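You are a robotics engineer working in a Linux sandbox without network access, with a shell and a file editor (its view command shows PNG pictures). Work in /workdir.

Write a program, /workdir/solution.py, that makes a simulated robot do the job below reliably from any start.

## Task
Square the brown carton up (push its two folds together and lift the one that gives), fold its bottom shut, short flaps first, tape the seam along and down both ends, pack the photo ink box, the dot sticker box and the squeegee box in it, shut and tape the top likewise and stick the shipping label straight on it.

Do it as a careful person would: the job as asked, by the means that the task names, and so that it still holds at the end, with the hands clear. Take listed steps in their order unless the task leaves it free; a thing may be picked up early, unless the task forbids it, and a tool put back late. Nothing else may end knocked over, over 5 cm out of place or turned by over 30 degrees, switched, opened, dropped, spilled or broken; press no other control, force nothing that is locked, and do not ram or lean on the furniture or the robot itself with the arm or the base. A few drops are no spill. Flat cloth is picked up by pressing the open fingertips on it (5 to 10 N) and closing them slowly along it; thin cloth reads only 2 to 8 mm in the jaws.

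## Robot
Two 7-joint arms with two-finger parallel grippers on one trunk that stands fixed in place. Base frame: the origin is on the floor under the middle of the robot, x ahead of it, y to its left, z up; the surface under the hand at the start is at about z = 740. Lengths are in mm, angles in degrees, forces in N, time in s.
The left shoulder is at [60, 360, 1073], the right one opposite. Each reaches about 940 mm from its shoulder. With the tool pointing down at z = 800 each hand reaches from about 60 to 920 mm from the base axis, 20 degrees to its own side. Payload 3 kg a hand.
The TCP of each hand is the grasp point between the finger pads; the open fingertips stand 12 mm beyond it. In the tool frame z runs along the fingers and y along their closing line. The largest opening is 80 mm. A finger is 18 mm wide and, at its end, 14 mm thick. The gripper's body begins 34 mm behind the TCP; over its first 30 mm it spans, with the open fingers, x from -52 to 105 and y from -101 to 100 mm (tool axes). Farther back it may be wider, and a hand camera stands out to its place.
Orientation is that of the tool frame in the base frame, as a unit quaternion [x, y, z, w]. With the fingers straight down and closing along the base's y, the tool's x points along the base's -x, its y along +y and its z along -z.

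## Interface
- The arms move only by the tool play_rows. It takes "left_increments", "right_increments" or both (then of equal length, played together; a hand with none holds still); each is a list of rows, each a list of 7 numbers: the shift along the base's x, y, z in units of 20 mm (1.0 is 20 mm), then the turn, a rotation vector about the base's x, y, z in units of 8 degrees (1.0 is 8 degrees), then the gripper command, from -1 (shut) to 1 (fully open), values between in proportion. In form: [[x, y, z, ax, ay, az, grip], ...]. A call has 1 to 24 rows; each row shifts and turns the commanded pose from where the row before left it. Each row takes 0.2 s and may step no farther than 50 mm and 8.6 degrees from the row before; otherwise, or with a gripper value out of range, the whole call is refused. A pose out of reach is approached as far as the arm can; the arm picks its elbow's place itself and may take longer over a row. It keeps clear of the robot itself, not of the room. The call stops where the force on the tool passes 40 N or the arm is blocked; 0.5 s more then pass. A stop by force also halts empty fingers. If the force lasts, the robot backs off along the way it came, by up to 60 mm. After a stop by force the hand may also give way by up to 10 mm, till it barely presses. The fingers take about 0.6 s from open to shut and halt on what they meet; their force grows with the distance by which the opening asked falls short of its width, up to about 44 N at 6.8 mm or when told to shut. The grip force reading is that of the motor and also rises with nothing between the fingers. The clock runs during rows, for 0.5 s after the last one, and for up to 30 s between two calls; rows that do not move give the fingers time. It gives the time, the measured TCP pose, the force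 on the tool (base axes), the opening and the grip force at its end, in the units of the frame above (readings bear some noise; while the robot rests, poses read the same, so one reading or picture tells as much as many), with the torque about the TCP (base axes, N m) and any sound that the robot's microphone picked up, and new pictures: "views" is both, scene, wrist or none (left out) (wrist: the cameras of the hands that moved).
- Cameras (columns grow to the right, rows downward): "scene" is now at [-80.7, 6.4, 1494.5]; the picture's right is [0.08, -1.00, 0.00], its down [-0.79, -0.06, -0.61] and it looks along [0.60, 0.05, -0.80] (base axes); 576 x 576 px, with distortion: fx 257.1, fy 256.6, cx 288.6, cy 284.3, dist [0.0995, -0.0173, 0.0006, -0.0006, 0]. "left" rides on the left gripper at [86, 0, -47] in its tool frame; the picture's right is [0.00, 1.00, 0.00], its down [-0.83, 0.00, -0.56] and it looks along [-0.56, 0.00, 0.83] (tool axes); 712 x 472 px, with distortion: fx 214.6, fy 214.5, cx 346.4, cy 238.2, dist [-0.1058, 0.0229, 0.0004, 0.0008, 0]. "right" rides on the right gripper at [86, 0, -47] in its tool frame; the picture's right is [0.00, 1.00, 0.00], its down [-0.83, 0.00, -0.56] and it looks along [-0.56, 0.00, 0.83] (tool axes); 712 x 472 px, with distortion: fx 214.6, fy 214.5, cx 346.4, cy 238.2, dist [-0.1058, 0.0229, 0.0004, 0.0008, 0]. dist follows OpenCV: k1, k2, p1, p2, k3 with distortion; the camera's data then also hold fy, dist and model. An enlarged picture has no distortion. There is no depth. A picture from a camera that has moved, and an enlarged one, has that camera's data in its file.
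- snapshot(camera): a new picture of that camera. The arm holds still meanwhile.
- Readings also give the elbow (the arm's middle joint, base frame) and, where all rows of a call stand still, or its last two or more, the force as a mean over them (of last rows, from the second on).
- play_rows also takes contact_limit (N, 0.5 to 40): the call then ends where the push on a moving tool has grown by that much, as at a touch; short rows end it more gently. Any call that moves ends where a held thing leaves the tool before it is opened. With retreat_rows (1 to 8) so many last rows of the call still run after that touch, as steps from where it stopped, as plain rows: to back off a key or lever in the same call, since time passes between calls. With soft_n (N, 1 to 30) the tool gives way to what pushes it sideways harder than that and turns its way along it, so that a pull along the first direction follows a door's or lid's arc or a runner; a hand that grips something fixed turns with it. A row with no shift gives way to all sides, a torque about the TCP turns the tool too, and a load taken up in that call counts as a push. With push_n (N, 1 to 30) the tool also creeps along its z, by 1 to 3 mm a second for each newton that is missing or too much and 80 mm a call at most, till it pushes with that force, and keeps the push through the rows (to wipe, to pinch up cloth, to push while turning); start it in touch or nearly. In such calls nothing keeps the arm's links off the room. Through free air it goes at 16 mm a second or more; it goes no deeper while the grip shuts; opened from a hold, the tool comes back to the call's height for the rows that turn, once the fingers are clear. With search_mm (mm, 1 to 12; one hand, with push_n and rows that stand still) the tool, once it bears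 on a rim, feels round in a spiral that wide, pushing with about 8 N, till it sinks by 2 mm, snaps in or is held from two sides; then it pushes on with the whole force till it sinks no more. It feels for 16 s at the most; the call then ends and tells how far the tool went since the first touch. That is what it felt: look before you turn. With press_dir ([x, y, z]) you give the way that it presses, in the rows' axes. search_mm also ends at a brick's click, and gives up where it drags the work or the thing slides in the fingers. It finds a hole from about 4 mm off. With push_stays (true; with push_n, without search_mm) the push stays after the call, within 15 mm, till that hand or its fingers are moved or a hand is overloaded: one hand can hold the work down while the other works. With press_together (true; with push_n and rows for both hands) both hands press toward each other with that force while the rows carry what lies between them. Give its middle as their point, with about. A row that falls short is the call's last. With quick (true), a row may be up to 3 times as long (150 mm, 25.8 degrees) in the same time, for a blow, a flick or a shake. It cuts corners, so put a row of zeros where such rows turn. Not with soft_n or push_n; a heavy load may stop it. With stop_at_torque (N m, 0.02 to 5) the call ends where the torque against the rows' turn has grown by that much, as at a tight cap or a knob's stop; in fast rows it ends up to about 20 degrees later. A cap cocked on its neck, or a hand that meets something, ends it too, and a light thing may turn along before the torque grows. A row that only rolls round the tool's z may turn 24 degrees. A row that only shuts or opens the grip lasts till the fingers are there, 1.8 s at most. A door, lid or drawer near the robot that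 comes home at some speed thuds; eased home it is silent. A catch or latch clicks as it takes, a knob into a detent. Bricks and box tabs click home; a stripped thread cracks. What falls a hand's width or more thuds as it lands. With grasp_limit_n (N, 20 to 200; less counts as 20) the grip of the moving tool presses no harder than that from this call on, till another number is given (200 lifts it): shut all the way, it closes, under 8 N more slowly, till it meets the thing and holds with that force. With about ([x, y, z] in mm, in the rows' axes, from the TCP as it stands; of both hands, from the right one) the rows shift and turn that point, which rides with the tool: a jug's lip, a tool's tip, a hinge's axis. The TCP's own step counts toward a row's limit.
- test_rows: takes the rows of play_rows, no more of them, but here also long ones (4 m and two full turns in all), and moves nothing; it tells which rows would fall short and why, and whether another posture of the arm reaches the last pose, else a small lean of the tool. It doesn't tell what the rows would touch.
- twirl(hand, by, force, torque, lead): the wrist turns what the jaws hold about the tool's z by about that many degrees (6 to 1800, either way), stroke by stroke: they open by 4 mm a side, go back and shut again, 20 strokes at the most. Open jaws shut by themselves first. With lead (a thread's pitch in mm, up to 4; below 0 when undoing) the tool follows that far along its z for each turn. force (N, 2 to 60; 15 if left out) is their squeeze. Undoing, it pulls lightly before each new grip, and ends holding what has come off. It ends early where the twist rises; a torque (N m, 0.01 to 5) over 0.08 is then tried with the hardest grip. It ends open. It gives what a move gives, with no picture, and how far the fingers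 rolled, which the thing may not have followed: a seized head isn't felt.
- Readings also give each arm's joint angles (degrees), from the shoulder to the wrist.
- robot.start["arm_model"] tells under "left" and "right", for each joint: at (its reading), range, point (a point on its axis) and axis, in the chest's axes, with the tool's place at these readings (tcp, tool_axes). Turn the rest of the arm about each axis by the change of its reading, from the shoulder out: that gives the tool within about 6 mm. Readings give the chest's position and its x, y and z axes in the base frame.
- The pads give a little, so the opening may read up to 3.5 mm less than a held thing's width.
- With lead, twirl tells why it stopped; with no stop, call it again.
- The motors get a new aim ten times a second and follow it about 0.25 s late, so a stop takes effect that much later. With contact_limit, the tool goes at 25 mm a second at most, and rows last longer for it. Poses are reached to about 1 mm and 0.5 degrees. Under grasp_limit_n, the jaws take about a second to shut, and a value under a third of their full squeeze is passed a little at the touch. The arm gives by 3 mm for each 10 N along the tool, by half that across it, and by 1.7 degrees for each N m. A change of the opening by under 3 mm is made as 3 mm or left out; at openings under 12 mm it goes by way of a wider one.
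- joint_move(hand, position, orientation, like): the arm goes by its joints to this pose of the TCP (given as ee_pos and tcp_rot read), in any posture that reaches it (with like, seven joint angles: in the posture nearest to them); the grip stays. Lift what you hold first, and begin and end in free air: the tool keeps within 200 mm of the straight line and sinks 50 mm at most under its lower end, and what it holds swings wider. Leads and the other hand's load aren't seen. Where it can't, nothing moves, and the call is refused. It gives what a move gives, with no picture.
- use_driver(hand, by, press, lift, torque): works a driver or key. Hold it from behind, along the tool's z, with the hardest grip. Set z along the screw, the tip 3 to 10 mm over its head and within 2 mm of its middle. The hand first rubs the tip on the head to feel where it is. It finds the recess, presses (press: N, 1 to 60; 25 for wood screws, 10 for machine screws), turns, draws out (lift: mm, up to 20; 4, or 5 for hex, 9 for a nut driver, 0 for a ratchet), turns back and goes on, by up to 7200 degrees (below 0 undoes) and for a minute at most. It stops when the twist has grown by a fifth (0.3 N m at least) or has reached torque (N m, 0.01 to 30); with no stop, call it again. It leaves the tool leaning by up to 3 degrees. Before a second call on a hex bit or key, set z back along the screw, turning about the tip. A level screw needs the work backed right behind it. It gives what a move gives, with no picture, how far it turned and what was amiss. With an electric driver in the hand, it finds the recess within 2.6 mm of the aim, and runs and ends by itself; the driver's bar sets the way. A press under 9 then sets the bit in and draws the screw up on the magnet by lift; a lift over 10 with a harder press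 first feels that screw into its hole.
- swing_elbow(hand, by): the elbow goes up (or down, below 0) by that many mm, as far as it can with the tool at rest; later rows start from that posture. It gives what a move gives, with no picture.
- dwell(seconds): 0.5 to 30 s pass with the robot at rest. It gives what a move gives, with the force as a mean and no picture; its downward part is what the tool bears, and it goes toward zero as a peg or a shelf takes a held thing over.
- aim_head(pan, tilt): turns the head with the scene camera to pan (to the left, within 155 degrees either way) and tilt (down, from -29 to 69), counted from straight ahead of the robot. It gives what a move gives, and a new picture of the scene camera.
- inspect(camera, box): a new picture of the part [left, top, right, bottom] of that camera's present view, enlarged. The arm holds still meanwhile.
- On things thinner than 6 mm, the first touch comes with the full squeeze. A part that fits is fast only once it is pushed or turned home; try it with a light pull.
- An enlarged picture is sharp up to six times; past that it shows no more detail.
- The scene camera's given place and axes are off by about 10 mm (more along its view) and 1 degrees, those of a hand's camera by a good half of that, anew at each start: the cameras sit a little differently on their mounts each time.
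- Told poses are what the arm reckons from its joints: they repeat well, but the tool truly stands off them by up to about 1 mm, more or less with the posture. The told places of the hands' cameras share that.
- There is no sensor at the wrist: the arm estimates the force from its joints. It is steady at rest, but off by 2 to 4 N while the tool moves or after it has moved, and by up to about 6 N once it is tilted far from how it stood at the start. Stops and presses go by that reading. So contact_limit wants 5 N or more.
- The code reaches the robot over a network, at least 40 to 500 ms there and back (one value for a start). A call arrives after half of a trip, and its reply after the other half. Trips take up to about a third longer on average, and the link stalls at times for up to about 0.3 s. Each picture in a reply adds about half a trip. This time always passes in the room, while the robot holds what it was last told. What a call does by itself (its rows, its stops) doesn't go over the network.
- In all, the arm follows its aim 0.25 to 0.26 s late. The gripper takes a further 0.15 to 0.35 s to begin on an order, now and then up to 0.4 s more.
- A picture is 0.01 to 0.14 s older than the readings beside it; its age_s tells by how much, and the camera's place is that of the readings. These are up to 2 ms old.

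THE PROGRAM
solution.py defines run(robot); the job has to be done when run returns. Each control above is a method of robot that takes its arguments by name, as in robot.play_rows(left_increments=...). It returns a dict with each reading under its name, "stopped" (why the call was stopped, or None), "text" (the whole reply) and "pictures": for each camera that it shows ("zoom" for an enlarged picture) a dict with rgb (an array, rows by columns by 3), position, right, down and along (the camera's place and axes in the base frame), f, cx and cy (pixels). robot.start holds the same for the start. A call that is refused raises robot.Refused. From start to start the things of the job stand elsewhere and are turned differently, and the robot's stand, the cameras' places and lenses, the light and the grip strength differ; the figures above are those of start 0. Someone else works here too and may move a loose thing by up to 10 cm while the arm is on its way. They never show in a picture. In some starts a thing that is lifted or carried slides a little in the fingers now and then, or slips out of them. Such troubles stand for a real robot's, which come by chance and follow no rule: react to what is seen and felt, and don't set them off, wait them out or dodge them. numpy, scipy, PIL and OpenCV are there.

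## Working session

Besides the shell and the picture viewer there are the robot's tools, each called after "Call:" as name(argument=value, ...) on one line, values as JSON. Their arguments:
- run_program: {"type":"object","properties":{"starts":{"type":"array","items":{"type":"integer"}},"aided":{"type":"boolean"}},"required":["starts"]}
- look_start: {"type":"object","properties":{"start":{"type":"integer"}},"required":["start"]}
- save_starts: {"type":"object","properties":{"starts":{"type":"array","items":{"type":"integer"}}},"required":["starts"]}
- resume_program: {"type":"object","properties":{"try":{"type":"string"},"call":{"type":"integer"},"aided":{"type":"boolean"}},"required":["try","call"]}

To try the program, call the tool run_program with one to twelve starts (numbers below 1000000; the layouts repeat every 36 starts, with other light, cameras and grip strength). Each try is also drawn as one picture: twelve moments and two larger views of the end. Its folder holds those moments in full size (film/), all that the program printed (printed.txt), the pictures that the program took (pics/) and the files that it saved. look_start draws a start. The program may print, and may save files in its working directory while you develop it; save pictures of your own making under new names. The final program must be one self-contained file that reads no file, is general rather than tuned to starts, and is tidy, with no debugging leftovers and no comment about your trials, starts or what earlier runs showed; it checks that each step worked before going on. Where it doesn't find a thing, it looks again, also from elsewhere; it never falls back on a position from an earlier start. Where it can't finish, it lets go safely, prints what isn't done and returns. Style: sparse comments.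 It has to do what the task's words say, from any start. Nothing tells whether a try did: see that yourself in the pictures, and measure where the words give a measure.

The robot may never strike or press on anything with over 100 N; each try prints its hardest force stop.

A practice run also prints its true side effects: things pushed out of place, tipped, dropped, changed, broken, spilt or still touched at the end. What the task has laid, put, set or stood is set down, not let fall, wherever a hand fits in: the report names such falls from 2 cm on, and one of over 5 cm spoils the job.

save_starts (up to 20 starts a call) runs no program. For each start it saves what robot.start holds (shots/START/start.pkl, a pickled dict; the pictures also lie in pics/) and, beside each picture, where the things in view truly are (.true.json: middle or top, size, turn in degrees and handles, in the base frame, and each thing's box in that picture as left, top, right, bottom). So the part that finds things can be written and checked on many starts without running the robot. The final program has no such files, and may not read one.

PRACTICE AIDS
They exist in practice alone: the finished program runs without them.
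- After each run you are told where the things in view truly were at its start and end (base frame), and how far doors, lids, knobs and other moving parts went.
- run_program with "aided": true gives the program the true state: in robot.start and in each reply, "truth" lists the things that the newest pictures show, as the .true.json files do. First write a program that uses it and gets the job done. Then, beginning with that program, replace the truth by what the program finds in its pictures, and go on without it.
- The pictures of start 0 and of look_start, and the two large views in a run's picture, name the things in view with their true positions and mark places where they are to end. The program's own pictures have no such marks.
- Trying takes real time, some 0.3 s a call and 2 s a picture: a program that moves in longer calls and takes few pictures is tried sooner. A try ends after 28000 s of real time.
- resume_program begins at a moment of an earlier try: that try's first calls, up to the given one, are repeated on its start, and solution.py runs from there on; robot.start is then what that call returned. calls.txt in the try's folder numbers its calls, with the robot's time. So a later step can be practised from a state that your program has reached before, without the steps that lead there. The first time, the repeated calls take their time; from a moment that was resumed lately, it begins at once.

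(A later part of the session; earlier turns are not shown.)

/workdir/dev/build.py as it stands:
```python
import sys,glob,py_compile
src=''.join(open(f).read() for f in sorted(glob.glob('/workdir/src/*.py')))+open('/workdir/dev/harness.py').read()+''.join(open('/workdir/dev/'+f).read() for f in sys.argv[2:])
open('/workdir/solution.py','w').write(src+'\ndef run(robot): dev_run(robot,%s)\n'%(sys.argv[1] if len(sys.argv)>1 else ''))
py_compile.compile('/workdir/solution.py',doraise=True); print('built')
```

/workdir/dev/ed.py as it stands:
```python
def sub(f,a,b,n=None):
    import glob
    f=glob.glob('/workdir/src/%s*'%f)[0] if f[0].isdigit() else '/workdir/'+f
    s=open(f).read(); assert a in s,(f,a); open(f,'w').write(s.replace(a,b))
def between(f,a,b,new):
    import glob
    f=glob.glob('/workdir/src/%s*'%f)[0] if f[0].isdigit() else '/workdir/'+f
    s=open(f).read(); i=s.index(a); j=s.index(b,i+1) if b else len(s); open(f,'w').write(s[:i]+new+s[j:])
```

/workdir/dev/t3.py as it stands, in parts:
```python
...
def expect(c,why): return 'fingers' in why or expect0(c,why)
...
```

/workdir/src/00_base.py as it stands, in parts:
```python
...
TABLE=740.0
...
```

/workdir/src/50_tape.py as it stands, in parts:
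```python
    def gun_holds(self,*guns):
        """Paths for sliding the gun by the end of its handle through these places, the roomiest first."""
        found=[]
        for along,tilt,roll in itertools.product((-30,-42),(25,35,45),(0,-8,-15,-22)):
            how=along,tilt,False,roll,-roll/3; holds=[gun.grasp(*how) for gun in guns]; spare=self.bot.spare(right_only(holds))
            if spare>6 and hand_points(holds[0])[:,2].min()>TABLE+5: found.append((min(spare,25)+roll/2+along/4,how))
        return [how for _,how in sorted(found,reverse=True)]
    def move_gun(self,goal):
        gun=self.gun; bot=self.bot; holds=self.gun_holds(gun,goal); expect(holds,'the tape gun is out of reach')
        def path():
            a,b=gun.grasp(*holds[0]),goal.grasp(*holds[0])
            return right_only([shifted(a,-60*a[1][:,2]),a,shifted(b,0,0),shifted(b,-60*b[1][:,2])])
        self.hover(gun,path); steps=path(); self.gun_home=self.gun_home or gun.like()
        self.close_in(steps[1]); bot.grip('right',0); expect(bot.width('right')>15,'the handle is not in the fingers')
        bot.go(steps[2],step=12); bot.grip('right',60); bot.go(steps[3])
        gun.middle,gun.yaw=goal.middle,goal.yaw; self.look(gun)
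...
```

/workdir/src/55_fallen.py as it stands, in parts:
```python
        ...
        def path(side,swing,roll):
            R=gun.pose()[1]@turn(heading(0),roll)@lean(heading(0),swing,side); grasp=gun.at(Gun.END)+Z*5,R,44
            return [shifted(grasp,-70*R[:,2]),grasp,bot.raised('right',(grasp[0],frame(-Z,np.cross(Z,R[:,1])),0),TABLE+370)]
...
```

```bash
cd /workdir && export OMP_NUM_THREADS=1 OPENBLAS_NUM_THREADS=1 && python3 - <<'EOF'
import sys; sys.path.insert(0,'dev')
from ed import *
sub('50','itertools.product((-30,-42),(25,35,45),(0,-8,-15,-22))','itertools.product((-30,-42,-51),(25,35,45),(0,-8,-15,-22,-28))')
sub('50','.min()>TABLE+5: found','.min()>TABLE+3.5: found')
sub('50','''        gun=self.gun; bot=self.bot; holds=self.gun_holds(gun,goal); expect(holds,'the tape gun is out of reach')''','''        gun=self.gun; bot=self.bot; holds=self.gun_holds(gun,goal); expect(holds,'the tape gun is out of reach')''')
EOF
python3 dev/sim.py 9,6 99 | cut -c1-400; python3 dev/build.py
```

```text
9 [346, -23] tidy[(re:squ 15 (rake[71, -55] (re:dot 20 20 (re:pho 20 19 m15 g80 e0 llab8 j0]
6 [311, 12] tidy[(re:squ 17 (rake[-57, -70] m17 g80 e0 ltable37 j0]
built
```

Call:
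run_program(starts=[148,149,150,153,158,161,164,168,111,112], aided=true)

```text
start 148: the program ran to its end; ended at 926 s after 603 calls; force stops 0; side effects: none; picture: runs/079_start148/film.png
truly, at the start (base frame, mm): brown carton middle [587.0, -132.0, 742.0], turned -54.0 degrees; photo ink box middle [363.0, -42.0, 761.0], turned -38.0 degrees; brown carton inside top [551.0, -158.0, 819.0], turned -54.0 degrees; dot sticker box middle [506.0, 60.0, 759.0], turned 25.0 degrees; squeegee box middle [764.0, 16.0, 752.0], turned 126.0 degrees; shipping label middle [583.0, 117.0, 815.0], turned -45.0 degrees; brown carton back bottom flap middle [603.0, -306.0, 751.0], turned to 0.0 degrees (shut 90.0, open 0.0); brown carton back wall middle [675.0, -254.0, 751.0], turned to 178.0 degrees (shut 90.0, open 0.0); label feeder middle [602.0, 135.0, 777.0], turned -45.0 degrees; brown carton front bottom flap middle [515.0, -184.0, 742.0], turned to -0.0 degrees (shut 90.0, open 0.0); brown carton left bottom flap middle [501.0, -158.0, 748.0], turned to 0.0 degrees (shut 90.0, open 0.0); brown carton back top flap middle [747.0, -202.0, 751.0], turned to 0.0 degrees (shut 90.0, open 0.0); brown carton left wall middle [570.0, -108.0, 748.0], turned to 2.0 degrees (shut 90.0, open 0.0); brown carton left top flap middle [639.0, -58.0, 748.0], turned to 0.0 degrees (shut 90.0, open 0.0); brown carton front top flap middle [659.0, -80.0, 742.0], turned to -0.0 degrees (shut 90.0, open 0.0); red tape gun middle [910.0, -374.0, 769.0], turned 50.0 degrees
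truly, at the end (base frame, mm): brown carton middle [669.0, -138.0, 792.0], turned -61.0 degrees; shipping label middle [461.0, 102.0, 740.0], turned 47.0 degrees; door lever middle [644.0, 589.0, 1021.0], turned to -0.0 degrees (shut 0.0, open 40.0); brown carton right top flap middle [636.0, -239.0, 839.0], turned to 90.0 degrees (shut 90.0, open 0.0); brown carton back top flap middle [572.0, -200.0, 843.0], turned to 90.2 degrees (shut 90.0, open 0.0); brown carton right wall middle [656.0, -272.0, 792.0], turned to 87.4 degrees (shut 90.0, open 0.0); brown carton back wall middle [538.0, -219.0, 792.0], turned to 92.6 degrees (shut 90.0, open 0.0); door middle [440.0, 793.0, 999.0], turned to 0.0 degrees (shut 0.0, open 100.0)
truly, parts that move: brown carton back bottom flap turns from 90 (shut) to 0 (open) degrees: 0 at the start, -1.8 to 90.3 on the way, 90 at the end; brown carton back wall turns from 90 (shut) to 0 (open) degrees: 178 at the start, 46.5 to 178 on the way, 92.6 at the end; brown carton front bottom flap turns from 90 (shut) to 0 (open) degrees: -0 at the start, -1.6 to 90.3 on the way, 90 at the end; brown carton left bottom flap turns from 90 (shut) to 0 (open) degrees: 0 at the start, -3.9 to 123.7 on the way, 89.7 at the end; brown carton back top flap turns from 90 (shut) to 0 (open) degrees: 0 at the start, -117.5 to 90.3 on the way, 90.2 at the end; brown carton left wall turns from 90 (shut) to 0 (open) degrees: 2 at the start, 2 to 133.5 on the way, 87.4 at the end; brown carton left top flap turns from 90 (shut) to 0 (open) degrees: 0 at the start, -120.4 to 127.8 on the way, 90 at the end; brown carton front top flap turns from 90 (shut) to 0 (open) degrees: -0 at the start, -122.2 to 90.3 on the way, 90.3 at the end
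[488 label] Trying to stick the label on: the label is not in the fingers
[516 label] Trying to stick the label on: the label is not in the fingers
[542 label] Trying to stick the label on: the label is not in the fingers
[568 label] Trying to stick the label on: the label is not in the fingers
[595 label] Trying to stick the label on: the label is not in the fingers
Not done: stick the label on; put the tape gun back
t 923.0 real 1746

start 149: the program ran to its end; ended at 796 s after 540 calls; force stops 0; side effects: none; picture: runs/079_start149/film.png
truly, at the start (base frame, mm): brown carton middle [563.0, -90.0, 742.0], turned -42.0 degrees; photo ink box middle [356.0, -49.0, 761.0], turned 55.0 degrees; brown carton inside top [533.0, -124.0, 818.0], turned -42.0 degrees; dot sticker box middle [460.0, 61.0, 759.0], turned -20.0 degrees; squeegee box middle [743.0, -20.0, 752.0], turned -47.0 degrees; shipping label middle [567.0, 115.0, 815.0], turned -36.0 degrees; label feeder middle [583.0, 136.0, 777.0], turned -36.0 degrees; brown carton back bottom flap middle [615.0, -257.0, 751.0], turned to 0.0 degrees (shut 90.0, open 0.0); brown carton left top flap middle [598.0, -7.0, 748.0], turned to 0.0 degrees (shut 90.0, open 0.0); brown carton back wall middle [674.0, -191.0, 751.0], turned to 178.0 degrees (shut 90.0, open 0.0); brown carton front top flap middle [623.0, -25.0, 742.0], turned to 0.0 degrees (shut 90.0, open 0.0); brown carton left wall middle [541.0, -70.0, 748.0], turned to 2.0 degrees (shut 90.0, open 0.0); brown carton front bottom flap middle [504.0, -156.0, 742.0], turned to 0.0 degrees (shut 90.0, open 0.0); brown carton left bottom flap middle [484.0, -133.0, 748.0], turned to 0.0 degrees (shut 90.0, open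 0.0); brown carton back top flap middle [734.0, -125.0, 751.0], turned to 0.0 degrees (shut 90.0, open 0.0); light switch rocker middle [872.0, 236.0, 1193.0], turned to 7.0 degrees (shut -7.0, open 7.0)
truly, at the end (base frame, mm): brown carton middle [636.0, -182.0, 792.0], turned -69.0 degrees; shipping label middle [533.0, -227.0, 845.0], turned -159.0 degrees; door lever middle [609.0, 554.0, 1021.0], turned to -0.0 degrees (shut 0.0, open 40.0); brown carton right top flap middle [589.0, -277.0, 839.0], turned to 89.9 degrees (shut 90.0, open 0.0); brown carton right wall middle [604.0, -312.0, 792.0], turned to 87.4 degrees (shut 90.0, open 0.0); brown carton back top flap middle [531.0, -229.0, 843.0], turned to 90.2 degrees (shut 90.0, open 0.0); brown carton back wall middle [495.0, -243.0, 792.0], turned to 92.6 degrees (shut 90.0, open 0.0); door middle [404.0, 758.0, 999.0], turned to 0.0 degrees (shut 0.0, open 100.0); brown carton front top flap middle [600.0, -195.0, 843.0], turned to 90.2 degrees (shut 90.0, open 0.0); brown carton left top flap middle [542.0, -147.0, 839.0], turned to 89.9 degrees (shut 90.0, open 0.0)
truly, parts that move: brown carton back bottom flap turns from 90 (shut) to 0 (open) degrees: 0 at the start, -1.8 to 90.3 on the way, 90 at the end; brown carton left top flap turns from 90 (shut) to 0 (open) degrees: 0 at the start, -121.4 to 124.9 on the way, 89.9 at the end; brown carton back wall turns from 90 (shut) to 0 (open) degrees: 178 at the start, 46.7 to 178 on the way, 92.6 at the end; brown carton front top flap turns from 90 (shut) to 0 (open) degrees: 0 at the start, -121.2 to 90.3 on the way, 90.2 at the end; brown carton left wall turns from 90 (shut) to 0 (open) degrees: 2 at the start, 2 to 133.3 on the way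, 87.4 at the end; brown carton front bottom flap turns from 90 (shut) to 0 (open) degrees: 0 at the start, -3.5 to 90.3 on the way, 90 at the end; brown carton left bottom flap turns from 90 (shut) to 0 (open) degrees: 0 at the start, -2.9 to 124 on the way, 89.7 at the end; brown carton back top flap turns from 90 (shut) to 0 (open) degrees: 0 at the start, -115.8 to 90.3 on the way, 90.2 at the end
The carton is packed, taped and labelled.
t 792.4 real 1467

start 150: the program ran to its end; ended at 778 s after 547 calls; force stops 0; side effects: none; picture: runs/079_start150/film.png
truly, at the start (base frame, mm): brown carton middle [604.0, -95.0, 742.0], turned -44.0 degrees; photo ink box middle [432.0, 16.0, 761.0], turned 93.0 degrees; brown carton inside top [573.0, -127.0, 819.0], turned -44.0 degrees; dot sticker box middle [552.0, 124.0, 759.0], turned 172.0 degrees; squeegee box middle [866.0, 18.0, 752.0], turned -105.0 degrees; shipping label middle [649.0, 204.0, 815.0], turned -60.0 degrees; label feeder middle [671.0, 217.0, 777.0], turned -60.0 degrees; brown carton back bottom flap middle [650.0, -263.0, 751.0], turned to 0.0 degrees (shut 90.0, open 0.0); brown carton back wall middle [712.0, -200.0, 751.0], turned to 178.0 degrees (shut 90.0, open 0.0); brown carton front bottom flap middle [542.0, -159.0, 742.0], turned to -0.0 degrees (shut 90.0, open 0.0); brown carton left bottom flap middle [523.0, -135.0, 748.0], turned to 0.0 degrees (shut 90.0, open 0.0); brown carton left top flap middle [642.0, -13.0, 748.0], turned to 0.0 degrees (shut 90.0, open 0.0); brown carton front top flap middle [666.0, -31.0, 742.0], turned to -0.0 degrees (shut 90.0, open 0.0); brown carton left wall middle [583.0, -74.0, 748.0], turned to 2.0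 degrees (shut 90.0, open 0.0); brown carton back top flap middle [774.0, -136.0, 751.0], turned to 0.0 degrees (shut 90.0, open 0.0)
truly, at the end (base frame, mm): brown carton middle [732.0, -67.0, 792.0], turned -57.0 degrees; shipping label middle [643.0, -132.0, 845.0], turned -147.0 degrees; door lever middle [715.0, 660.0, 1021.0], turned to -0.0 degrees (shut 0.0, open 40.0)
truly, parts that move: brown carton back bottom flap turns from 90 (shut) to 0 (open) degrees: 0 at the start, -1.8 to 90.3 on the way, 90 at the end; brown carton back wall turns from 90 (shut) to 0 (open) degrees: 178 at the start, 46.4 to 178 on the way, 92.6 at the end; brown carton front bottom flap turns from 90 (shut) to 0 (open) degrees: -0 at the start, -1.8 to 90.3 on the way, 90 at the end; brown carton left bottom flap turns from 90 (shut) to 0 (open) degrees: 0 at the start, -3 to 123.6 on the way, 89.7 at the end; brown carton left top flap turns from 90 (shut) to 0 (open) degrees: 0 at the start, -122.2 to 127.2 on the way, 89.9 at the end; brown carton front top flap turns from 90 (shut) to 0 (open) degrees: -0 at the start, -120.5 to 90.3 on the way, 90.2 at the end; brown carton left wall turns from 90 (shut) to 0 (open) degrees: 2 at the start, 2 to 133.6 on the way, 87.4 at the end; brown carton back top flap turns from 90 (shut) to 0 (open) degrees: 0 at the start, -117.6 to 90.3 on the way, 90.2 at the end
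The carton is packed, taped and labelled.
t 775.0 real 1349

start 153: the program ran to its end; ended at 885 s after 590 calls; force stops 0; side effects: none; picture: runs/079_start153/film.png
truly, at the start (base frame, mm): brown carton middle [657.0, -140.0, 742.0], turned -48.0 degrees; photo ink box middle [499.0, -35.0, 761.0], turned -75.0 degrees; brown carton inside top [623.0, -169.0, 818.0], turned -48.0 degrees; dot sticker box middle [592.0, 29.0, 759.0], turned 93.0 degrees; squeegee box middle [781.0, 81.0, 752.0], turned 50.0 degrees; shipping label middle [646.0, 117.0, 815.0], turned -41.0 degrees; brown carton left bottom flap middle [573.0, -174.0, 748.0], turned to 0.0 degrees (shut 90.0, open 0.0); brown carton front bottom flap middle [590.0, -199.0, 742.0], turned to 0.0 degrees (shut 90.0, open 0.0); label feeder middle [663.0, 137.0, 777.0], turned -41.0 degrees; brown carton back bottom flap middle [690.0, -311.0, 751.0], turned to 0.0 degrees (shut 90.0, open 0.0); brown carton left wall middle [637.0, -117.0, 748.0], turned to 2.0 degrees (shut 90.0, open 0.0); brown carton back wall middle [756.0, -252.0, 751.0], turned to 178.0 degrees (shut 90.0, open 0.0); brown carton left top flap middle [700.0, -61.0, 748.0], turned to 0.0 degrees (shut 90.0, open 0.0); brown carton front top flap middle [723.0, -81.0, 742.0], turned to 0.0 degrees (shut 90.0, open 0.0); brown carton back top flap middle [823.0, -193.0, 751.0], turned to 0.0 degrees (shut 90.0, open 0.0)
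truly, at the end (base frame, mm): brown carton middle [722.0, -105.0, 792.0], turned -59.0 degrees; shipping label middle [630.0, -168.0, 845.0], turned -149.0 degrees; door lever middle [750.0, 625.0, 1021.0], turned to -0.0 degrees (shut 0.0, open 40.0); brown carton back top flap middle [626.0, -169.0, 843.0], turned to 90.2 degrees (shut 90.0, open 0.0); brown carton right top flap middle [692.0, -207.0, 839.0], turned to 89.9 degrees (shut 90.0, open 0.0); brown carton back wall middle [594.0, -189.0, 792.0], turned to 92.6 degrees (shut 90.0, open 0.0)
truly, parts that move: brown carton left bottom flap turns from 90 (shut) to 0 (open) degrees: 0 at the start, -3.4 to 123.1 on the way, 89.7 at the end; brown carton front bottom flap turns from 90 (shut) to 0 (open) degrees: 0 at the start, -3.1 to 90.3 on the way, 90 at the end; brown carton back bottom flap turns from 90 (shut) to 0 (open) degrees: 0 at the start, -1.8 to 90.3 on the way, 90 at the end; brown carton left wall turns from 90 (shut) to 0 (open) degrees: 2 at the start, 2 to 132.9 on the way, 87.4 at the end; brown carton back wall turns from 90 (shut) to 0 (open) degrees: 178 at the start, 47.1 to 178 on the way, 92.6 at the end; brown carton left top flap turns from 90 (shut) to 0 (open) degrees: 0 at the start, -121 to 123.2 on the way, 89.9 at the end; brown carton front top flap turns from 90 (shut) to 0 (open) degrees: 0 at the start, -121.7 to 90.3 on the way, 90.2 at the end; brown carton back top flap turns from 90 (shut) to 0 (open) degrees: 0 at the start, -116.5 to 90.3 on the way, 90.2 at the end
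The carton is packed, taped and labelled.
t 881.7 real 1768

start 158: the program ran to its end; ended at 1017 s after 573 calls; force stops 0; side effects: none; picture: runs/079_start158/film.png
truly, at the start (base frame, mm): brown carton middle [648.0, -103.0, 742.0], turned -63.0 degrees; photo ink box middle [462.0, -1.0, 761.0], turned -90.0 degrees; brown carton inside top [609.0, -124.0, 818.0], turned -63.0 degrees; dot sticker box middle [573.0, 70.0, 759.0], turned -59.0 degrees; squeegee box middle [880.0, -22.0, 752.0], turned -61.0 degrees; shipping label middle [619.0, 195.0, 815.0], turned -50.0 degrees; label feeder middle [639.0, 212.0, 777.0], turned -50.0 degrees; brown carton back bottom flap middle [637.0, -277.0, 751.0], turned to 0.0 degrees (shut 90.0, open 0.0); brown carton front bottom flap middle [569.0, -144.0, 742.0], turned to 0.0 degrees (shut 90.0, open 0.0); brown carton left bottom flap middle [559.0, -115.0, 748.0], turned to 0.0 degrees (shut 90.0, open 0.0); brown carton back wall middle [717.0, -237.0, 751.0], turned to 178.0 degrees (shut 90.0, open 0.0); brown carton left wall middle [635.0, -77.0, 748.0], turned to 2.0 degrees (shut 90.0, open 0.0); brown carton left top flap middle [710.0, -38.0, 748.0], turned to 0.0 degrees (shut 90.0, open 0.0); brown carton back top flap middle [796.0, -197.0, 751.0], turned to 0.0 degrees (shut 90.0, open 0.0); brown carton front top flap middle [728.0, -63.0, 742.0], turned to 0.0 degrees (shut 90.0, open 0.0)
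truly, at the end (base frame, mm): brown carton middle [698.0, -107.0, 792.0], turned -60.0 degrees; shipping label middle [603.0, -166.0, 845.0], turned -150.0 degrees; door lever middle [679.0, 625.0, 1021.0], turned to -0.0 degrees (shut 0.0, open 40.0); brown carton right top flap middle [666.0, -209.0, 839.0], turned to 89.9 degrees (shut 90.0, open 0.0); brown carton back top flap middle [601.0, -170.0, 843.0], turned to 90.2 degrees (shut 90.0, open 0.0); brown carton back wall middle [568.0, -189.0, 792.0], turned to 92.6 degrees (shut 90.0, open 0.0); brown carton right wall middle [686.0, -241.0, 792.0], turned to 87.4 degrees (shut 90.0, open 0.0)
truly, parts that move: brown carton back bottom flap turns from 90 (shut) to 0 (open) degrees: 0 at the start, -1.8 to 90.3 on the way, 90 at the end; brown carton front bottom flap turns from 90 (shut) to 0 (open) degrees: 0 at the start, -3.6 to 90.3 on the way, 90 at the end; brown carton left bottom flap turns from 90 (shut) to 0 (open) degrees: 0 at the start, -3.3 to 121.4 on the way, 89.7 at the end; brown carton back wall turns from 90 (shut) to 0 (open) degrees: 178 at the start, 46.6 to 178 on the way, 92.6 at the end; brown carton left wall turns from 90 (shut) to 0 (open) degrees: 2 at the start, 2 to 133.4 on the way, 87.4 at the end; brown carton left top flap turns from 90 (shut) to 0 (open) degrees: 0 at the start, -121 to 128.8 on the way, 89.9 at the end; brown carton back top flap turns from 90 (shut) to 0 (open) degrees: 0 at the start, -118.6 to 90.3 on the way, 90.2 at the end; brown carton front top flap turns from 90 (shut) to 0 (open) degrees: 0 at the start, -122.2 to 90.3 on the way, 90.2 at the end
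The carton is packed, taped and labelled.
t 1013.6 real 2139

start 161: the program ran to its end; ended at 731 s after 494 calls; force stops 0; side effects: none; picture: runs/079_start161/film.png
truly, at the start (base frame, mm): brown carton middle [565.0, -118.0, 742.0], turned -66.0 degrees; photo ink box middle [369.0, -17.0, 761.0], turned 94.0 degrees; brown carton inside top [524.0, -136.0, 818.0], turned -66.0 degrees; dot sticker box middle [497.0, 52.0, 759.0], turned 131.0 degrees; squeegee box middle [764.0, -43.0, 752.0], turned 0.0 degrees; shipping label middle [544.0, 138.0, 815.0], turned -45.0 degrees; label feeder middle [562.0, 156.0, 777.0], turned -45.0 degrees; brown carton back bottom flap middle [544.0, -291.0, 751.0], turned to 0.0 degrees (shut 90.0, open 0.0); brown carton back wall middle [626.0, -255.0, 751.0], turned to 178.0 degrees (shut 90.0, open 0.0); brown carton front bottom flap middle [484.0, -154.0, 742.0], turned to 0.0 degrees (shut 90.0, open 0.0); brown carton left bottom flap middle [475.0, -125.0, 748.0], turned to 0.0 degrees (shut 90.0, open 0.0); carton leaflet middle [884.0, 136.0, 873.0], turned -45.0 degrees; brown carton left wall middle [553.0, -91.0, 748.0], turned to 2.0 degrees (shut 90.0, open 0.0); brown carton back top flap middle [707.0, -219.0, 751.0], turned to 0.0 degrees (shut 90.0, open 0.0); light switch rocker middle [872.0, 307.0, 1193.0], turned to 7.0 degrees (shut -7.0, open 7.0); brown carton left top flap middle [630.0, -56.0, 748.0], turned to 0.0 degrees (shut 90.0, open 0.0)
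truly, at the end (base frame, mm): brown carton middle [635.0, -111.0, 792.0], turned -65.0 degrees; shipping label middle [537.0, -163.0, 845.0], turned -154.0 degrees; door lever middle [609.0, 625.0, 1021.0], turned to -0.0 degrees (shut 0.0, open 40.0); brown carton right top flap middle [595.0, -210.0, 839.0], turned to 89.9 degrees (shut 90.0, open 0.0); brown carton right wall middle [612.0, -243.0, 792.0], turned to 87.4 degrees (shut 90.0, open 0.0); brown carton back top flap middle [533.0, -166.0, 843.0], turned to 90.2 degrees (shut 90.0, open 0.0); brown carton back wall middle [499.0, -183.0, 792.0], turned to 92.6 degrees (shut 90.0, open 0.0)
truly, parts that move: brown carton back bottom flap turns from 90 (shut) to 0 (open) degrees: 0 at the start, -1.8 to 90.3 on the way, 90 at the end; brown carton back wall turns from 90 (shut) to 0 (open) degrees: 178 at the start, 47 to 178 on the way, 92.6 at the end; brown carton front bottom flap turns from 90 (shut) to 0 (open) degrees: 0 at the start, -2.5 to 90.3 on the way, 90 at the end; brown carton left bottom flap turns from 90 (shut) to 0 (open) degrees: 0 at the start, -2.8 to 123.2 on the way, 89.7 at the end; brown carton left wall turns from 90 (shut) to 0 (open) degrees: 2 at the start, 2 to 133 on the way, 87.4 at the end; brown carton back top flap turns from 90 (shut) to 0 (open) degrees: 0 at the start, -117.3 to 90.3 on the way, 90.2 at the end; light switch rocker turns from -7 (shut) to 7 (open) degrees: 7 at the start, 7 to 7 on the way, 7 at the end; brown carton left top flap turns from 90 (shut) to 0 (open) degrees: 0 at the start, -122.1 to 126 on the way, 89.9 at the end
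The carton is packed, taped and labelled.
t 728.2 real 1196

start 164: the program ran to its end; ended at 570 s after 414 calls; force stops 0; side effects: none; picture: runs/079_start164/film.png
truly, at the start (base frame, mm): brown carton middle [622.0, -246.0, 742.0], turned -43.0 degrees; photo ink box middle [447.0, -147.0, 761.0], turned 131.0 degrees; brown carton inside top [592.0, -278.0, 818.0], turned -43.0 degrees; dot sticker box middle [570.0, -47.0, 759.0], turned 140.0 degrees; squeegee box middle [825.0, -72.0, 752.0], turned -166.0 degrees; shipping label middle [620.0, 45.0, 815.0], turned -39.0 degrees; label feeder middle [637.0, 65.0, 777.0], turned -39.0 degrees; brown carton left top flap middle [659.0, -163.0, 748.0], turned to 0.0 degrees (shut 90.0, open 0.0); brown carton left bottom flap middle [542.0, -287.0, 748.0], turned to 0.0 degrees (shut 90.0, open 0.0); brown carton front bottom flap middle [561.0, -310.0, 742.0], turned to 0.0 degrees (shut 90.0, open 0.0); brown carton front top flap middle [683.0, -181.0, 742.0], turned to 0.0 degrees (shut 90.0, open 0.0); brown carton left wall middle [600.0, -225.0, 748.0], turned to 2.0 degrees (shut 90.0, open 0.0); brown carton back bottom flap middle [670.0, -413.0, 751.0], turned to 0.0 degrees (shut 90.0, open 0.0); brown carton back wall middle [731.0, -349.0, 751.0], turned to 178.0 degrees (shut 90.0, open 0.0); brown carton back top flap middle [792.0, -284.0, 751.0], turned to 0.0 degrees (shut 90.0, open 0.0)
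truly, at the end (base frame, mm): brown carton middle [708.0, -263.0, 792.0], turned -61.0 degrees; photo ink box middle [610.0, -240.0, 768.0], turned -150.0 degrees; dot sticker box middle [549.0, -39.0, 759.0], turned 146.0 degrees; squeegee box middle [825.0, -72.0, 752.0], turned -166.0 degrees; shipping label middle [620.0, 45.0, 815.0], turned -39.0 degrees; brown carton back top flap middle [548.0, -361.0, 862.0], turned to -59.9 degrees (shut 90.0, open 0.0); brown carton right top flap middle [712.0, -425.0, 859.0], turned to -59.4 degrees (shut 90.0, open 0.0); brown carton back wall middle [577.0, -344.0, 792.0], turned to 92.6 degrees (shut 90.0, open 0.0); door lever middle [715.0, 519.0, 1021.0], turned to -0.0 degrees (shut 0.0, open 40.0); brown carton right wall middle [695.0, -397.0, 792.0], turned to 87.4 degrees (shut 90.0, open 0.0); door middle [511.0, 723.0, 999.0], turned to 0.0 degrees (shut 0.0, open 100.0); brown carton right bottom flap middle [675.0, -365.0, 746.0], turned to 89.8 degrees (shut 90.0, open 0.0); brown carton left top flap middle [572.0, -182.0, 857.0], turned to -62.2 degrees (shut 90.0, open 0.0); brown carton left wall middle [590.0, -211.0, 792.0], turned to 87.4 degrees (shut 90.0, open 0.0); brown carton front top flap middle [737.0, -247.0, 861.0], turned to -61.1 degrees (shut 90.0, open 0.0); brown carton left bottom flap middle [610.0, -243.0, 746.0], turned to 89.8 degrees (shut 90.0, open 0.0)
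truly, parts that move: brown carton left top flap turns from 90 (shut) to 0 (open) degrees: 0 at the start, -122.1 to 0.2 on the way, -62.2 at the end; brown carton left bottom flap turns from 90 (shut) to 0 (open) degrees: 0 at the start, -4.1 to 125.8 on the way, 89.8 at the end; brown carton front bottom flap turns from 90 (shut) to 0 (open) degrees: 0 at the start, -2 to 90.3 on the way, 90.1 at the end; brown carton front top flap turns from 90 (shut) to 0 (open) degrees: 0 at the start, -120 to 2.1 on the way, -61.1 at the end; brown carton left wall turns from 90 (shut) to 0 (open) degrees: 2 at the start, 2 to 133.2 on the way, 87.4 at the end; brown carton back bottom flap turns from 90 (shut) to 0 (open) degrees: 0 at the start, -1.8 to 90.3 on the way, 90.1 at the end; brown carton back wall turns from 90 (shut) to 0 (open) degrees: 178 at the start, 46.8 to 178 on the way, 92.6 at the end; brown carton back top flap turns from 90 (shut) to 0 (open) degrees: 0 at the start, -117.4 to 3 on the way, -59.9 at the end
[311 pack] Trying to pack the dot sticker box: something is in the way of the fingers
[335 pack] Trying to pack the dot sticker box: something is in the way of the fingers
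[359 pack] Trying to pack the dot sticker box: something is in the way of the fingers
[383 pack] Trying to pack the dot sticker box: something is in the way of the fingers
[407 pack] Trying to pack the dot sticker box: something is in the way of the fingers
Not done: pack the dot sticker box; pack the squeegee box; shut and tape the top; stick the label on; put the tape gun back
t 567.1 real 972

start 168: the program ran to its end; ended at 883 s after 570 calls; force stops 0; side effects: none; picture: runs/079_start168/film.png
truly, at the start (base frame, mm): brown carton middle [627.0, -188.0, 742.0], turned -21.0 degrees; photo ink box middle [432.0, -26.0, 761.0], turned 31.0 degrees; brown carton inside top [610.0, -230.0, 818.0], turned -21.0 degrees; dot sticker box middle [569.0, 20.0, 759.0], turned 69.0 degrees; squeegee box middle [808.0, -34.0, 752.0], turned 112.0 degrees; shipping label middle [715.0, 92.0, 815.0], turned -43.0 degrees; brown carton left bottom flap middle [568.0, -256.0, 748.0], turned to 0.0 degrees (shut 90.0, open 0.0); brown carton front bottom flap middle [594.0, -271.0, 742.0], turned to 0.0 degrees (shut 90.0, open 0.0); brown carton left wall middle [599.0, -177.0, 748.0], turned to 2.0 degrees (shut 90.0, open 0.0); label feeder middle [732.0, 111.0, 777.0], turned -43.0 degrees; brown carton left top flap middle [630.0, -98.0, 748.0], turned to 0.0 degrees (shut 90.0, open 0.0); brown carton front top flap middle [659.0, -105.0, 742.0], turned to 0.0 degrees (shut 90.0, open 0.0); brown carton back bottom flap middle [734.0, -325.0, 751.0], turned to 0.0 degrees (shut 90.0, open 0.0); brown carton back wall middle [766.0, -243.0, 751.0], turned to 178.0 degrees (shut 90.0, open 0.0); brown carton back top flap middle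 [799.0, -160.0, 751.0], turned to 0.0 degrees (shut 90.0, open 0.0)
truly, at the end (base frame, mm): brown carton middle [730.0, -139.0, 792.0], turned -63.0 degrees; shipping label middle [631.0, -198.0, 845.0], turned -153.0 degrees; door lever middle [715.0, 589.0, 1021.0], turned to -0.0 degrees (shut 0.0, open 40.0); brown carton right top flap middle [693.0, -239.0, 839.0], turned to 89.9 degrees (shut 90.0, open 0.0); brown carton back top flap middle [630.0, -198.0, 843.0], turned to 90.2 degrees (shut 90.0, open 0.0); brown carton back wall middle [597.0, -215.0, 792.0], turned to 92.6 degrees (shut 90.0, open 0.0); brown carton right wall middle [712.0, -272.0, 792.0], turned to 87.4 degrees (shut 90.0, open 0.0); door middle [511.0, 793.0, 999.0], turned to 0.0 degrees (shut 0.0, open 100.0)
truly, parts that move: brown carton left bottom flap turns from 90 (shut) to 0 (open) degrees: 0 at the start, -3.6 to 123.4 on the way, 89.7 at the end; brown carton front bottom flap turns from 90 (shut) to 0 (open) degrees: 0 at the start, -2.7 to 90.3 on the way, 90 at the end; brown carton left wall turns from 90 (shut) to 0 (open) degrees: 2 at the start, 2 to 133.7 on the way, 87.4 at the end; brown carton left top flap turns from 90 (shut) to 0 (open) degrees: 0 at the start, -123 to 125.8 on the way, 89.9 at the end; brown carton front top flap turns from 90 (shut) to 0 (open) degrees: 0 at the start, -121.2 to 90.3 on the way, 90.2 at the end; brown carton back bottom flap turns from 90 (shut) to 0 (open) degrees: 0 at the start, -1.8 to 90.3 on the way, 90 at the end; brown carton back wall turns from 90 (shut) to 0 (open) degrees: 178 at the start, 46.3 to 178 on the way, 92.6 at the end; brown carton back top flap turns from 90 (shut) to 0 (open) degrees: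 0 at the start, -120.3 to 90.3 on the way, 90.2 at the end
[21 drag] Trying to square the carton up: it found no way there; nothing moved
The carton is packed, taped and labelled.
t 879.2 real 1752

start 111: the program ran to its end; ended at 1054 s after 631 calls; force stops 0; side effects: none; picture: runs/079_start111/film.png
truly, at the start (base frame, mm): brown carton middle [618.0, -17.0, 742.0], turned -68.0 degrees; photo ink box middle [508.0, 138.0, 761.0], turned -166.0 degrees; brown carton inside top [577.0, -34.0, 818.0], turned -68.0 degrees; dot sticker box middle [474.0, 251.0, 759.0], turned -147.0 degrees; squeegee box middle [850.0, 36.0, 752.0], turned -173.0 degrees; shipping label middle [591.0, 281.0, 815.0], turned -30.0 degrees; label feeder middle [604.0, 304.0, 777.0], turned -30.0 degrees; brown carton back bottom flap middle [593.0, -189.0, 751.0], turned to 0.0 degrees (shut 90.0, open 0.0); brown carton back wall middle [675.0, -156.0, 751.0], turned to 178.0 degrees (shut 90.0, open 0.0); brown carton front bottom flap middle [536.0, -51.0, 742.0], turned to 0.0 degrees (shut 90.0, open 0.0); brown carton left bottom flap middle [528.0, -21.0, 748.0], turned to 0.0 degrees (shut 90.0, open 0.0); brown carton back top flap middle [757.0, -122.0, 751.0], turned to 0.0 degrees (shut 90.0, open 0.0); brown carton left wall middle [607.0, 11.0, 748.0], turned to 2.0 degrees (shut 90.0, open 0.0); brown carton left top flap middle [685.0, 43.0, 748.0], turned to 0.0 degrees (shut 90.0, open 0.0); brown carton front top flap middle [700.0, 17.0, 742.0], turned to 0.0 degrees (shut 90.0, open 0.0)
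truly, at the end (base frame, mm): brown carton middle [659.0, 3.0, 792.0], turned -56.0 degrees; shipping label middle [568.0, -65.0, 845.0], turned -146.0 degrees; door lever middle [644.0, 731.0, 1021.0], turned to -0.0 degrees (shut 0.0, open 40.0); label feeder middle [604.0, 304.0, 777.0], turned -30.0 degrees
truly, parts that move: brown carton back bottom flap turns from 90 (shut) to 0 (open) degrees: 0 at the start, -1.8 to 90.3 on the way, 90 at the end; brown carton back wall turns from 90 (shut) to 0 (open) degrees: 178 at the start, 46.7 to 178 on the way, 92.5 at the end; brown carton front bottom flap turns from 90 (shut) to 0 (open) degrees: 0 at the start, -2.5 to 90.3 on the way, 90 at the end; brown carton left bottom flap turns from 90 (shut) to 0 (open) degrees: 0 at the start, -2.6 to 122.7 on the way, 89.7 at the end; brown carton back top flap turns from 90 (shut) to 0 (open) degrees: 0 at the start, -116.5 to 90.3 on the way, 90.2 at the end; brown carton left wall turns from 90 (shut) to 0 (open) degrees: 2 at the start, 2 to 133.3 on the way, 87.5 at the end; brown carton left top flap turns from 90 (shut) to 0 (open) degrees: 0 at the start, -122.3 to 127 on the way, 89.9 at the end; brown carton front top flap turns from 90 (shut) to 0 (open) degrees: 0 at the start, -120 to 90.3 on the way, 90.2 at the end
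[214 tape] Trying to shut and tape the bottom: row 9 (row 9: the arm would meet the other arm; short by 5.0 mm and 1.0 degrees)
The carton is packed, taped and labelled.
t 1050.8 real 2217

start 112: the program ran to its end; ended at 529 s after 268 calls; force stops 0; side effects: order gun on the floor; picture: runs/079_start112/film.png
truly, at the start (base frame, mm): brown carton middle [587.0, -132.0, 742.0], turned -54.0 degrees; photo ink box middle [363.0, -42.0, 761.0], turned -38.0 degrees; brown carton inside top [551.0, -158.0, 819.0], turned -54.0 degrees; dot sticker box middle [506.0, 60.0, 759.0], turned 25.0 degrees; squeegee box middle [764.0, 16.0, 752.0], turned 126.0 degrees; shipping label middle [583.0, 117.0, 815.0], turned -45.0 degrees; label feeder middle [602.0, 135.0, 777.0], turned -45.0 degrees; brown carton back bottom flap middle [603.0, -306.0, 751.0], turned to 0.0 degrees (shut 90.0, open 0.0); brown carton front bottom flap middle [515.0, -184.0, 742.0], turned to -0.0 degrees (shut 90.0, open 0.0); brown carton left bottom flap middle [501.0, -158.0, 748.0], turned to 0.0 degrees (shut 90.0, open 0.0); brown carton back wall middle [675.0, -254.0, 751.0], turned to 178.0 degrees (shut 90.0, open 0.0); brown carton left wall middle [570.0, -108.0, 748.0], turned to 2.0 degrees (shut 90.0, open 0.0); brown carton left top flap middle [639.0, -58.0, 748.0], turned to 0.0 degrees (shut 90.0, open 0.0); brown carton back top flap middle [747.0, -202.0, 751.0], turned to 0.0 degrees (shut 90.0, open 0.0); brown carton front top flap middle [659.0, -80.0, 742.0], turned to -0.0 degrees (shut 90.0, open 0.0); door lever middle [644.0, 589.0, 1021.0], turned to -0.0 degrees (shut 0.0, open 40.0)
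truly, at the end (base frame, mm): brown carton middle [523.0, -211.0, 866.0], turned -63.0 degrees; photo ink box middle [363.0, -42.0, 761.0], turned -38.0 degrees; dot sticker box middle [506.0, 60.0, 759.0], turned 25.0 degrees; squeegee box middle [667.0, 18.0, 752.0], turned 127.0 degrees; shipping label middle [583.0, 117.0, 815.0], turned -45.0 degrees; door lever middle [644.0, 589.0, 1021.0], turned to -0.0 degrees (shut 0.0, open 40.0); brown carton right bottom flap middle [626.0, -239.0, 914.0], turned to 88.7 degrees (shut 90.0, open 0.0); brown carton front bottom flap middle [551.0, -197.0, 940.0], turned to 53.0 degrees (shut 90.0, open 0.0); brown carton right wall middle [642.0, -274.0, 866.0], turned to 87.5 degrees (shut 90.0, open 0.0); brown carton right top flap middle [642.0, -274.0, 782.0], turned to -0.5 degrees (shut 90.0, open 0.0); brown carton back bottom flap middle [636.0, -160.0, 940.0], turned to 52.9 degrees (shut 90.0, open 0.0); brown carton front top flap middle [524.0, -211.0, 778.0], turned to 1.3 degrees (shut 90.0, open 0.0); door middle [440.0, 793.0, 999.0], turned to 0.0 degrees (shut 0.0, open 100.0); brown carton left bottom flap middle [560.0, -118.0, 914.0], turned to 88.7 degrees (shut 90.0, open 0.0)
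truly, parts that move: brown carton back bottom flap turns from 90 (shut) to 0 (open) degrees: 0 at the start, -1.8 to 90.3 on the way, 52.9 at the end; brown carton front bottom flap turns from 90 (shut) to 0 (open) degrees: -0 at the start, -3.2 to 90.3 on the way, 53 at the end; brown carton left bottom flap turns from 90 (shut) to 0 (open) degrees: 0 at the start, -3 to 122.6 on the way, 88.7 at the end; brown carton back wall turns from 90 (shut) to 0 (open) degrees: 178 at the start, 46.9 to 178 on the way, 92.5 at the end; brown carton left wall turns from 90 (shut) to 0 (open) degrees: 2 at the start, 2 to 133.1 on the way, 87.5 at the end; brown carton left top flap turns from 90 (shut) to 0 (open) degrees: 0 at the start, 0 to 0 on the way, 0 at the end; brown carton back top flap turns from 90 (shut) to 0 (open) degrees: 0 at the start, -0.6 to 3.1 on the way, 0.5 at the end; brown carton front top flap turns from 90 (shut) to 0 (open) degrees: -0 at the start, -0.4 to 1.7 on the way, 1.3 at the end
[166 tape] Trying to shut and tape the bottom: stopped in row 4 (right hand): the held thing left the tool; the commanded pose is now the measured one
[192 recover] Trying to shut and tape the bottom: not in view: tape gun
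[216 recover] Trying to shut and tape the bottom: not in view: tape gun
[239 recover] Trying to shut and tape the bottom: not in view: tape gun
[262 recover] Trying to shut and tape the bottom: not in view: tape gun
Not done: shut and tape the bottom; turn the carton over; pack the photo ink box; pack the dot sticker box; pack the squeegee box; shut and tape the top; stick the label on; put the tape gun back
t 525.5 real 838
```

```bash
cd /workdir && cat dev/log.sh; echo; echo 148; sh dev/log.sh 079_start148 474 492 190; echo 164; sh dev/log.sh 079_start164 296 314 190; echo 112;  sh dev/log.sh 079_start112 155 168 200
```

```text
#!/bin/sh
# log.sh run from to
awk -v a=$2 -v b=$3 '$1 ~ /^[0-9]+$/ {n=$1} n>=a && n<=b' /workdir/runs/$1/dev.txt | sed 's/ q\[[^]]*\]//g; s/, /,/g; s/ play / /' | cut -c1-${4:-170}

148
475 t743 label:1295 l[523,56,955] e[0.9,-0.1,0.7] F[-1,-1,-2] M[0.36,-0.18,-0.09] w39.6 r[632,-304,980] e[-0.5,1.1,0.5] F[-2,0,0] M[-0.13,-0.19,-0.27] w30.4  
   look 478 label feeder [600.7,135.7] yaw315.2 moved [1,0] 0 | 185/1 sure err[-1.4,-0.4] 0.2 tilt0
479 t746 label:1295 l[522,56,823] e[0.0,-0.6,0.1] F[0,-1,-1] M[0.4,-0.02,0.0] w39.6 r[631,-305,980] e[-0.6,-0.0,0.6] F[-2,0,1] M[-0.21,-0.24,-0.25] w30.4  
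   look 482 label feeder [602.4,135.7] yaw315.4 moved [2,0] 0 | 115/0 sure err[-0.3,0.8] 0.4 tilt0
483 t749 label:1296 l[550,82,823] e[0.5,0.3,-0.1] F[-1,-1,-2] M[0.41,-0.16,-0.18] w39.6  
484 t751 label:1296 l[548,79,836] e[-2.1,-3.1,8.3] F[-9,-2,17] M[0.87,-0.45,0.17] w1.6  
485 t752 label:1297 l[549,80,839] e[2.0,1.2,4.4] F[5,0,6] M[0.6,-0.22,0.02] w0.4  
486 t753 label:1297 l[542,74,847] e[0.6,0.7,-0.1] F[1,0,-4] M[0.48,-0.17,-0.21] w0.0  
487 t755 label:1297 l[534,67,864] e[0.3,0.1,-0.3] F[0,-1,-1] M[0.46,0.03,-0.15] w0.0  
488 t757 label:1297 l[521,53,895] e[0.4,0.2,-0.0] F[-1,-1,-2] M[0.47,-0.03,0.0] w0.0  
   TROUBLE 488 label the label is not in the fingers
489 t759 let_go:1347 l[489,20,944] e[0.8,-0.2,0.3] F[0,0,-2] M[0.43,-0.25,-0.14] w0.0  
490 t760 let_go:1347 r[631,-305,980] e[-0.6,0.1,0.5] F[-3,0,0] M[-0.03,-0.2,-0.34] w30.4  
   plan 20 ('left','right') l:j23 r:g20
491 t762 tour:847 l[489,20,955] e[0.1,-0.2,0.4] F[0,0,-2] M[0.49,-0.14,-0.2] w0.0 r[631,-305,980] e[-0.7,0.1,0.6] F[-3,0,0] M[-0.05,-0.2,-0.33] w30.4  
492 join t765 tour:847 l[420,390,1160] e[-0.5,0.1,-0.2] F[1,-1,-2] M[0.27,0.17,-0.03] w0.0  
164
296 t448 pack:1263 l[420,390,1160] e[0.0,-0.3,-0.3] F[0,0,0] M[-0.26,0.19,0.02] w79.7  
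   look 299 dot sticker box [548.4,-36.5] yaw146.2 moved [-21,8] 6 | 115/0 sure err[1.9,-1.7] 0.2 tilt0
   plan 19 ('left','right') l:-23 r:j19
300 t452 pick:1205 r[618,-257,969] e[-0.3,-0.4,-0.1] F[-3,-1,-1] M[0.28,-0.18,-0.25] w79.7  
301 join t454 pick:1205 r[529,-316,1132] e[-0.2,0.4,0.1] F[2,1,0] M[0.09,0.26,-0.16] w79.7  
302 join t457 pick:1205 r[548,-38,948] e[0.6,0.2,-0.5] F[-1,1,0] M[0.02,-0.04,-0.05] w79.7  
   look 305 dot sticker box [548.7,-36.6] yaw146.0 moved [0,0] 0 | 131/0 sure err[1.6,-1.9] 0.0 tilt0
306 t460 pick:1206 r[547,-38,846] e[-0.5,0.2,0.2] F[-2,1,0] M[-0.15,-0.05,0.07] w79.7  
   look 309 dot sticker box [549.0,-36.6] yaw146.3 moved [0,0] 0 | 124/0 sure err[1.3,-2.0] 0.3 tilt0
310 t461 pick:1207 r[547,-38,802] e[-0.6,-0.1,0.3] F[-2,0,0] M[0.06,-0.06,0.0] w79.7  
311 t463 pick:1207 r[547,-39,783] e[-0.7,-0.4,7.1] F[-2,0,2] M[0.16,-0.12,-0.03] w79.7  stopped in row 3 (right hand): the force on the tool changed by as much as was asked; the commanded po
   TROUBLE 311 pack something is in the way of the fingers
312 t464 let_go:1347 l[420,390,1160] e[-0.1,-0.5,-0.2] F[-2,0,-2] M[-0.09,-0.08,-0.03] w79.7  
313 t466 let_go:1347 r[555,-26,851] e[0.4,0.9,0.1] F[-1,0,-1] M[0.12,-0.1,-0.08] w79.7  
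   plan 20 None l:g23 r:g22
314 t468 tour:847 l[420,390,1160] e[0.1,-0.4,-0.3] F[0,0,-3] M[-0.01,0.07,-0.15] w79.7 r[555,-27,948] e[-0.1,0.6,-0.4] F[-2,3,-2] M[-0.27,-0.11,-0.13] w79.7  
112
155 join t246 tape:1060 r[685,-347,1192] e[0.3,0.0,-0.3] F[-4,-3,-7] M[0.36,-0.38,0.18] w22.0  
156 join t248 tape:1060 r[684,-348,1192] e[-0.5,-0.6,0.0] F[-2,-2,-6] M[0.26,-0.08,0.09] w22.0  
157 t250 tape:1060 r[685,-346,1139] e[0.2,1.4,-0.3] F[-1,-3,-6] M[0.34,-0.07,0.18] w22.0  
   grip [35.3,0.0,-3.5] turn -1.3 true handle [1.1,0.5,-4.5] centre [94.7,17.9,-4.0]
161 t252 lay_strip:1042 r[688,-345,1139] e[0.5,0.9,-0.2] F[0,-3,-7] M[0.34,-0.12,0.26] w22.0  
162 t254 lay_strip:1042 r[681,-332,1065] e[-0.3,0.6,0.8] F[-2,-1,-1] M[0.2,-0.23,0.23] w0.0 thud stopped in row 4 (right hand): the held thing left the tool; the commanded pose is now the measured one
163 t256 tape:1064 r[690,-350,1188] e[-0.2,-0.6,0.3] F[-3,-2,-4] M[0.16,-0.19,0.04] w0.0 thud 
164 t258 tape:1065 r[606,-192,1212] e[0.4,-0.3,-0.3] F[0,-4,-5] M[0.44,-0.16,0.37] w0.0  
165 t259 tape:1066 l[580,-125,966] e[0.7,0.3,5.6] F[2,1,0] M[-0.21,-0.07,-0.2] w70.0  
166 t261 tape:1066 l[573,5,1039] e[0.6,0.5,5.5] F[2,2,-2] M[-0.2,-0.15,-0.08] w0.0  
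   TROUBLE 166 tape stopped in row 4 (right hand): the held thing left the tool; the commanded pose is now the measured one
167 t262 let_go:1347 l[574,5,1039] e[0.8,0.3,5.5] F[2,2,-2] M[-0.3,-0.12,0.01] w0.0  
168 t263 let_go:1347 r[606,-192,1212] e[0.3,-0.3,0.1] F[-4,-3,-2] M[0.4,-0.13,0.09] w0.0  
   plan 20 ('left','right') l:j23 r:g22
```

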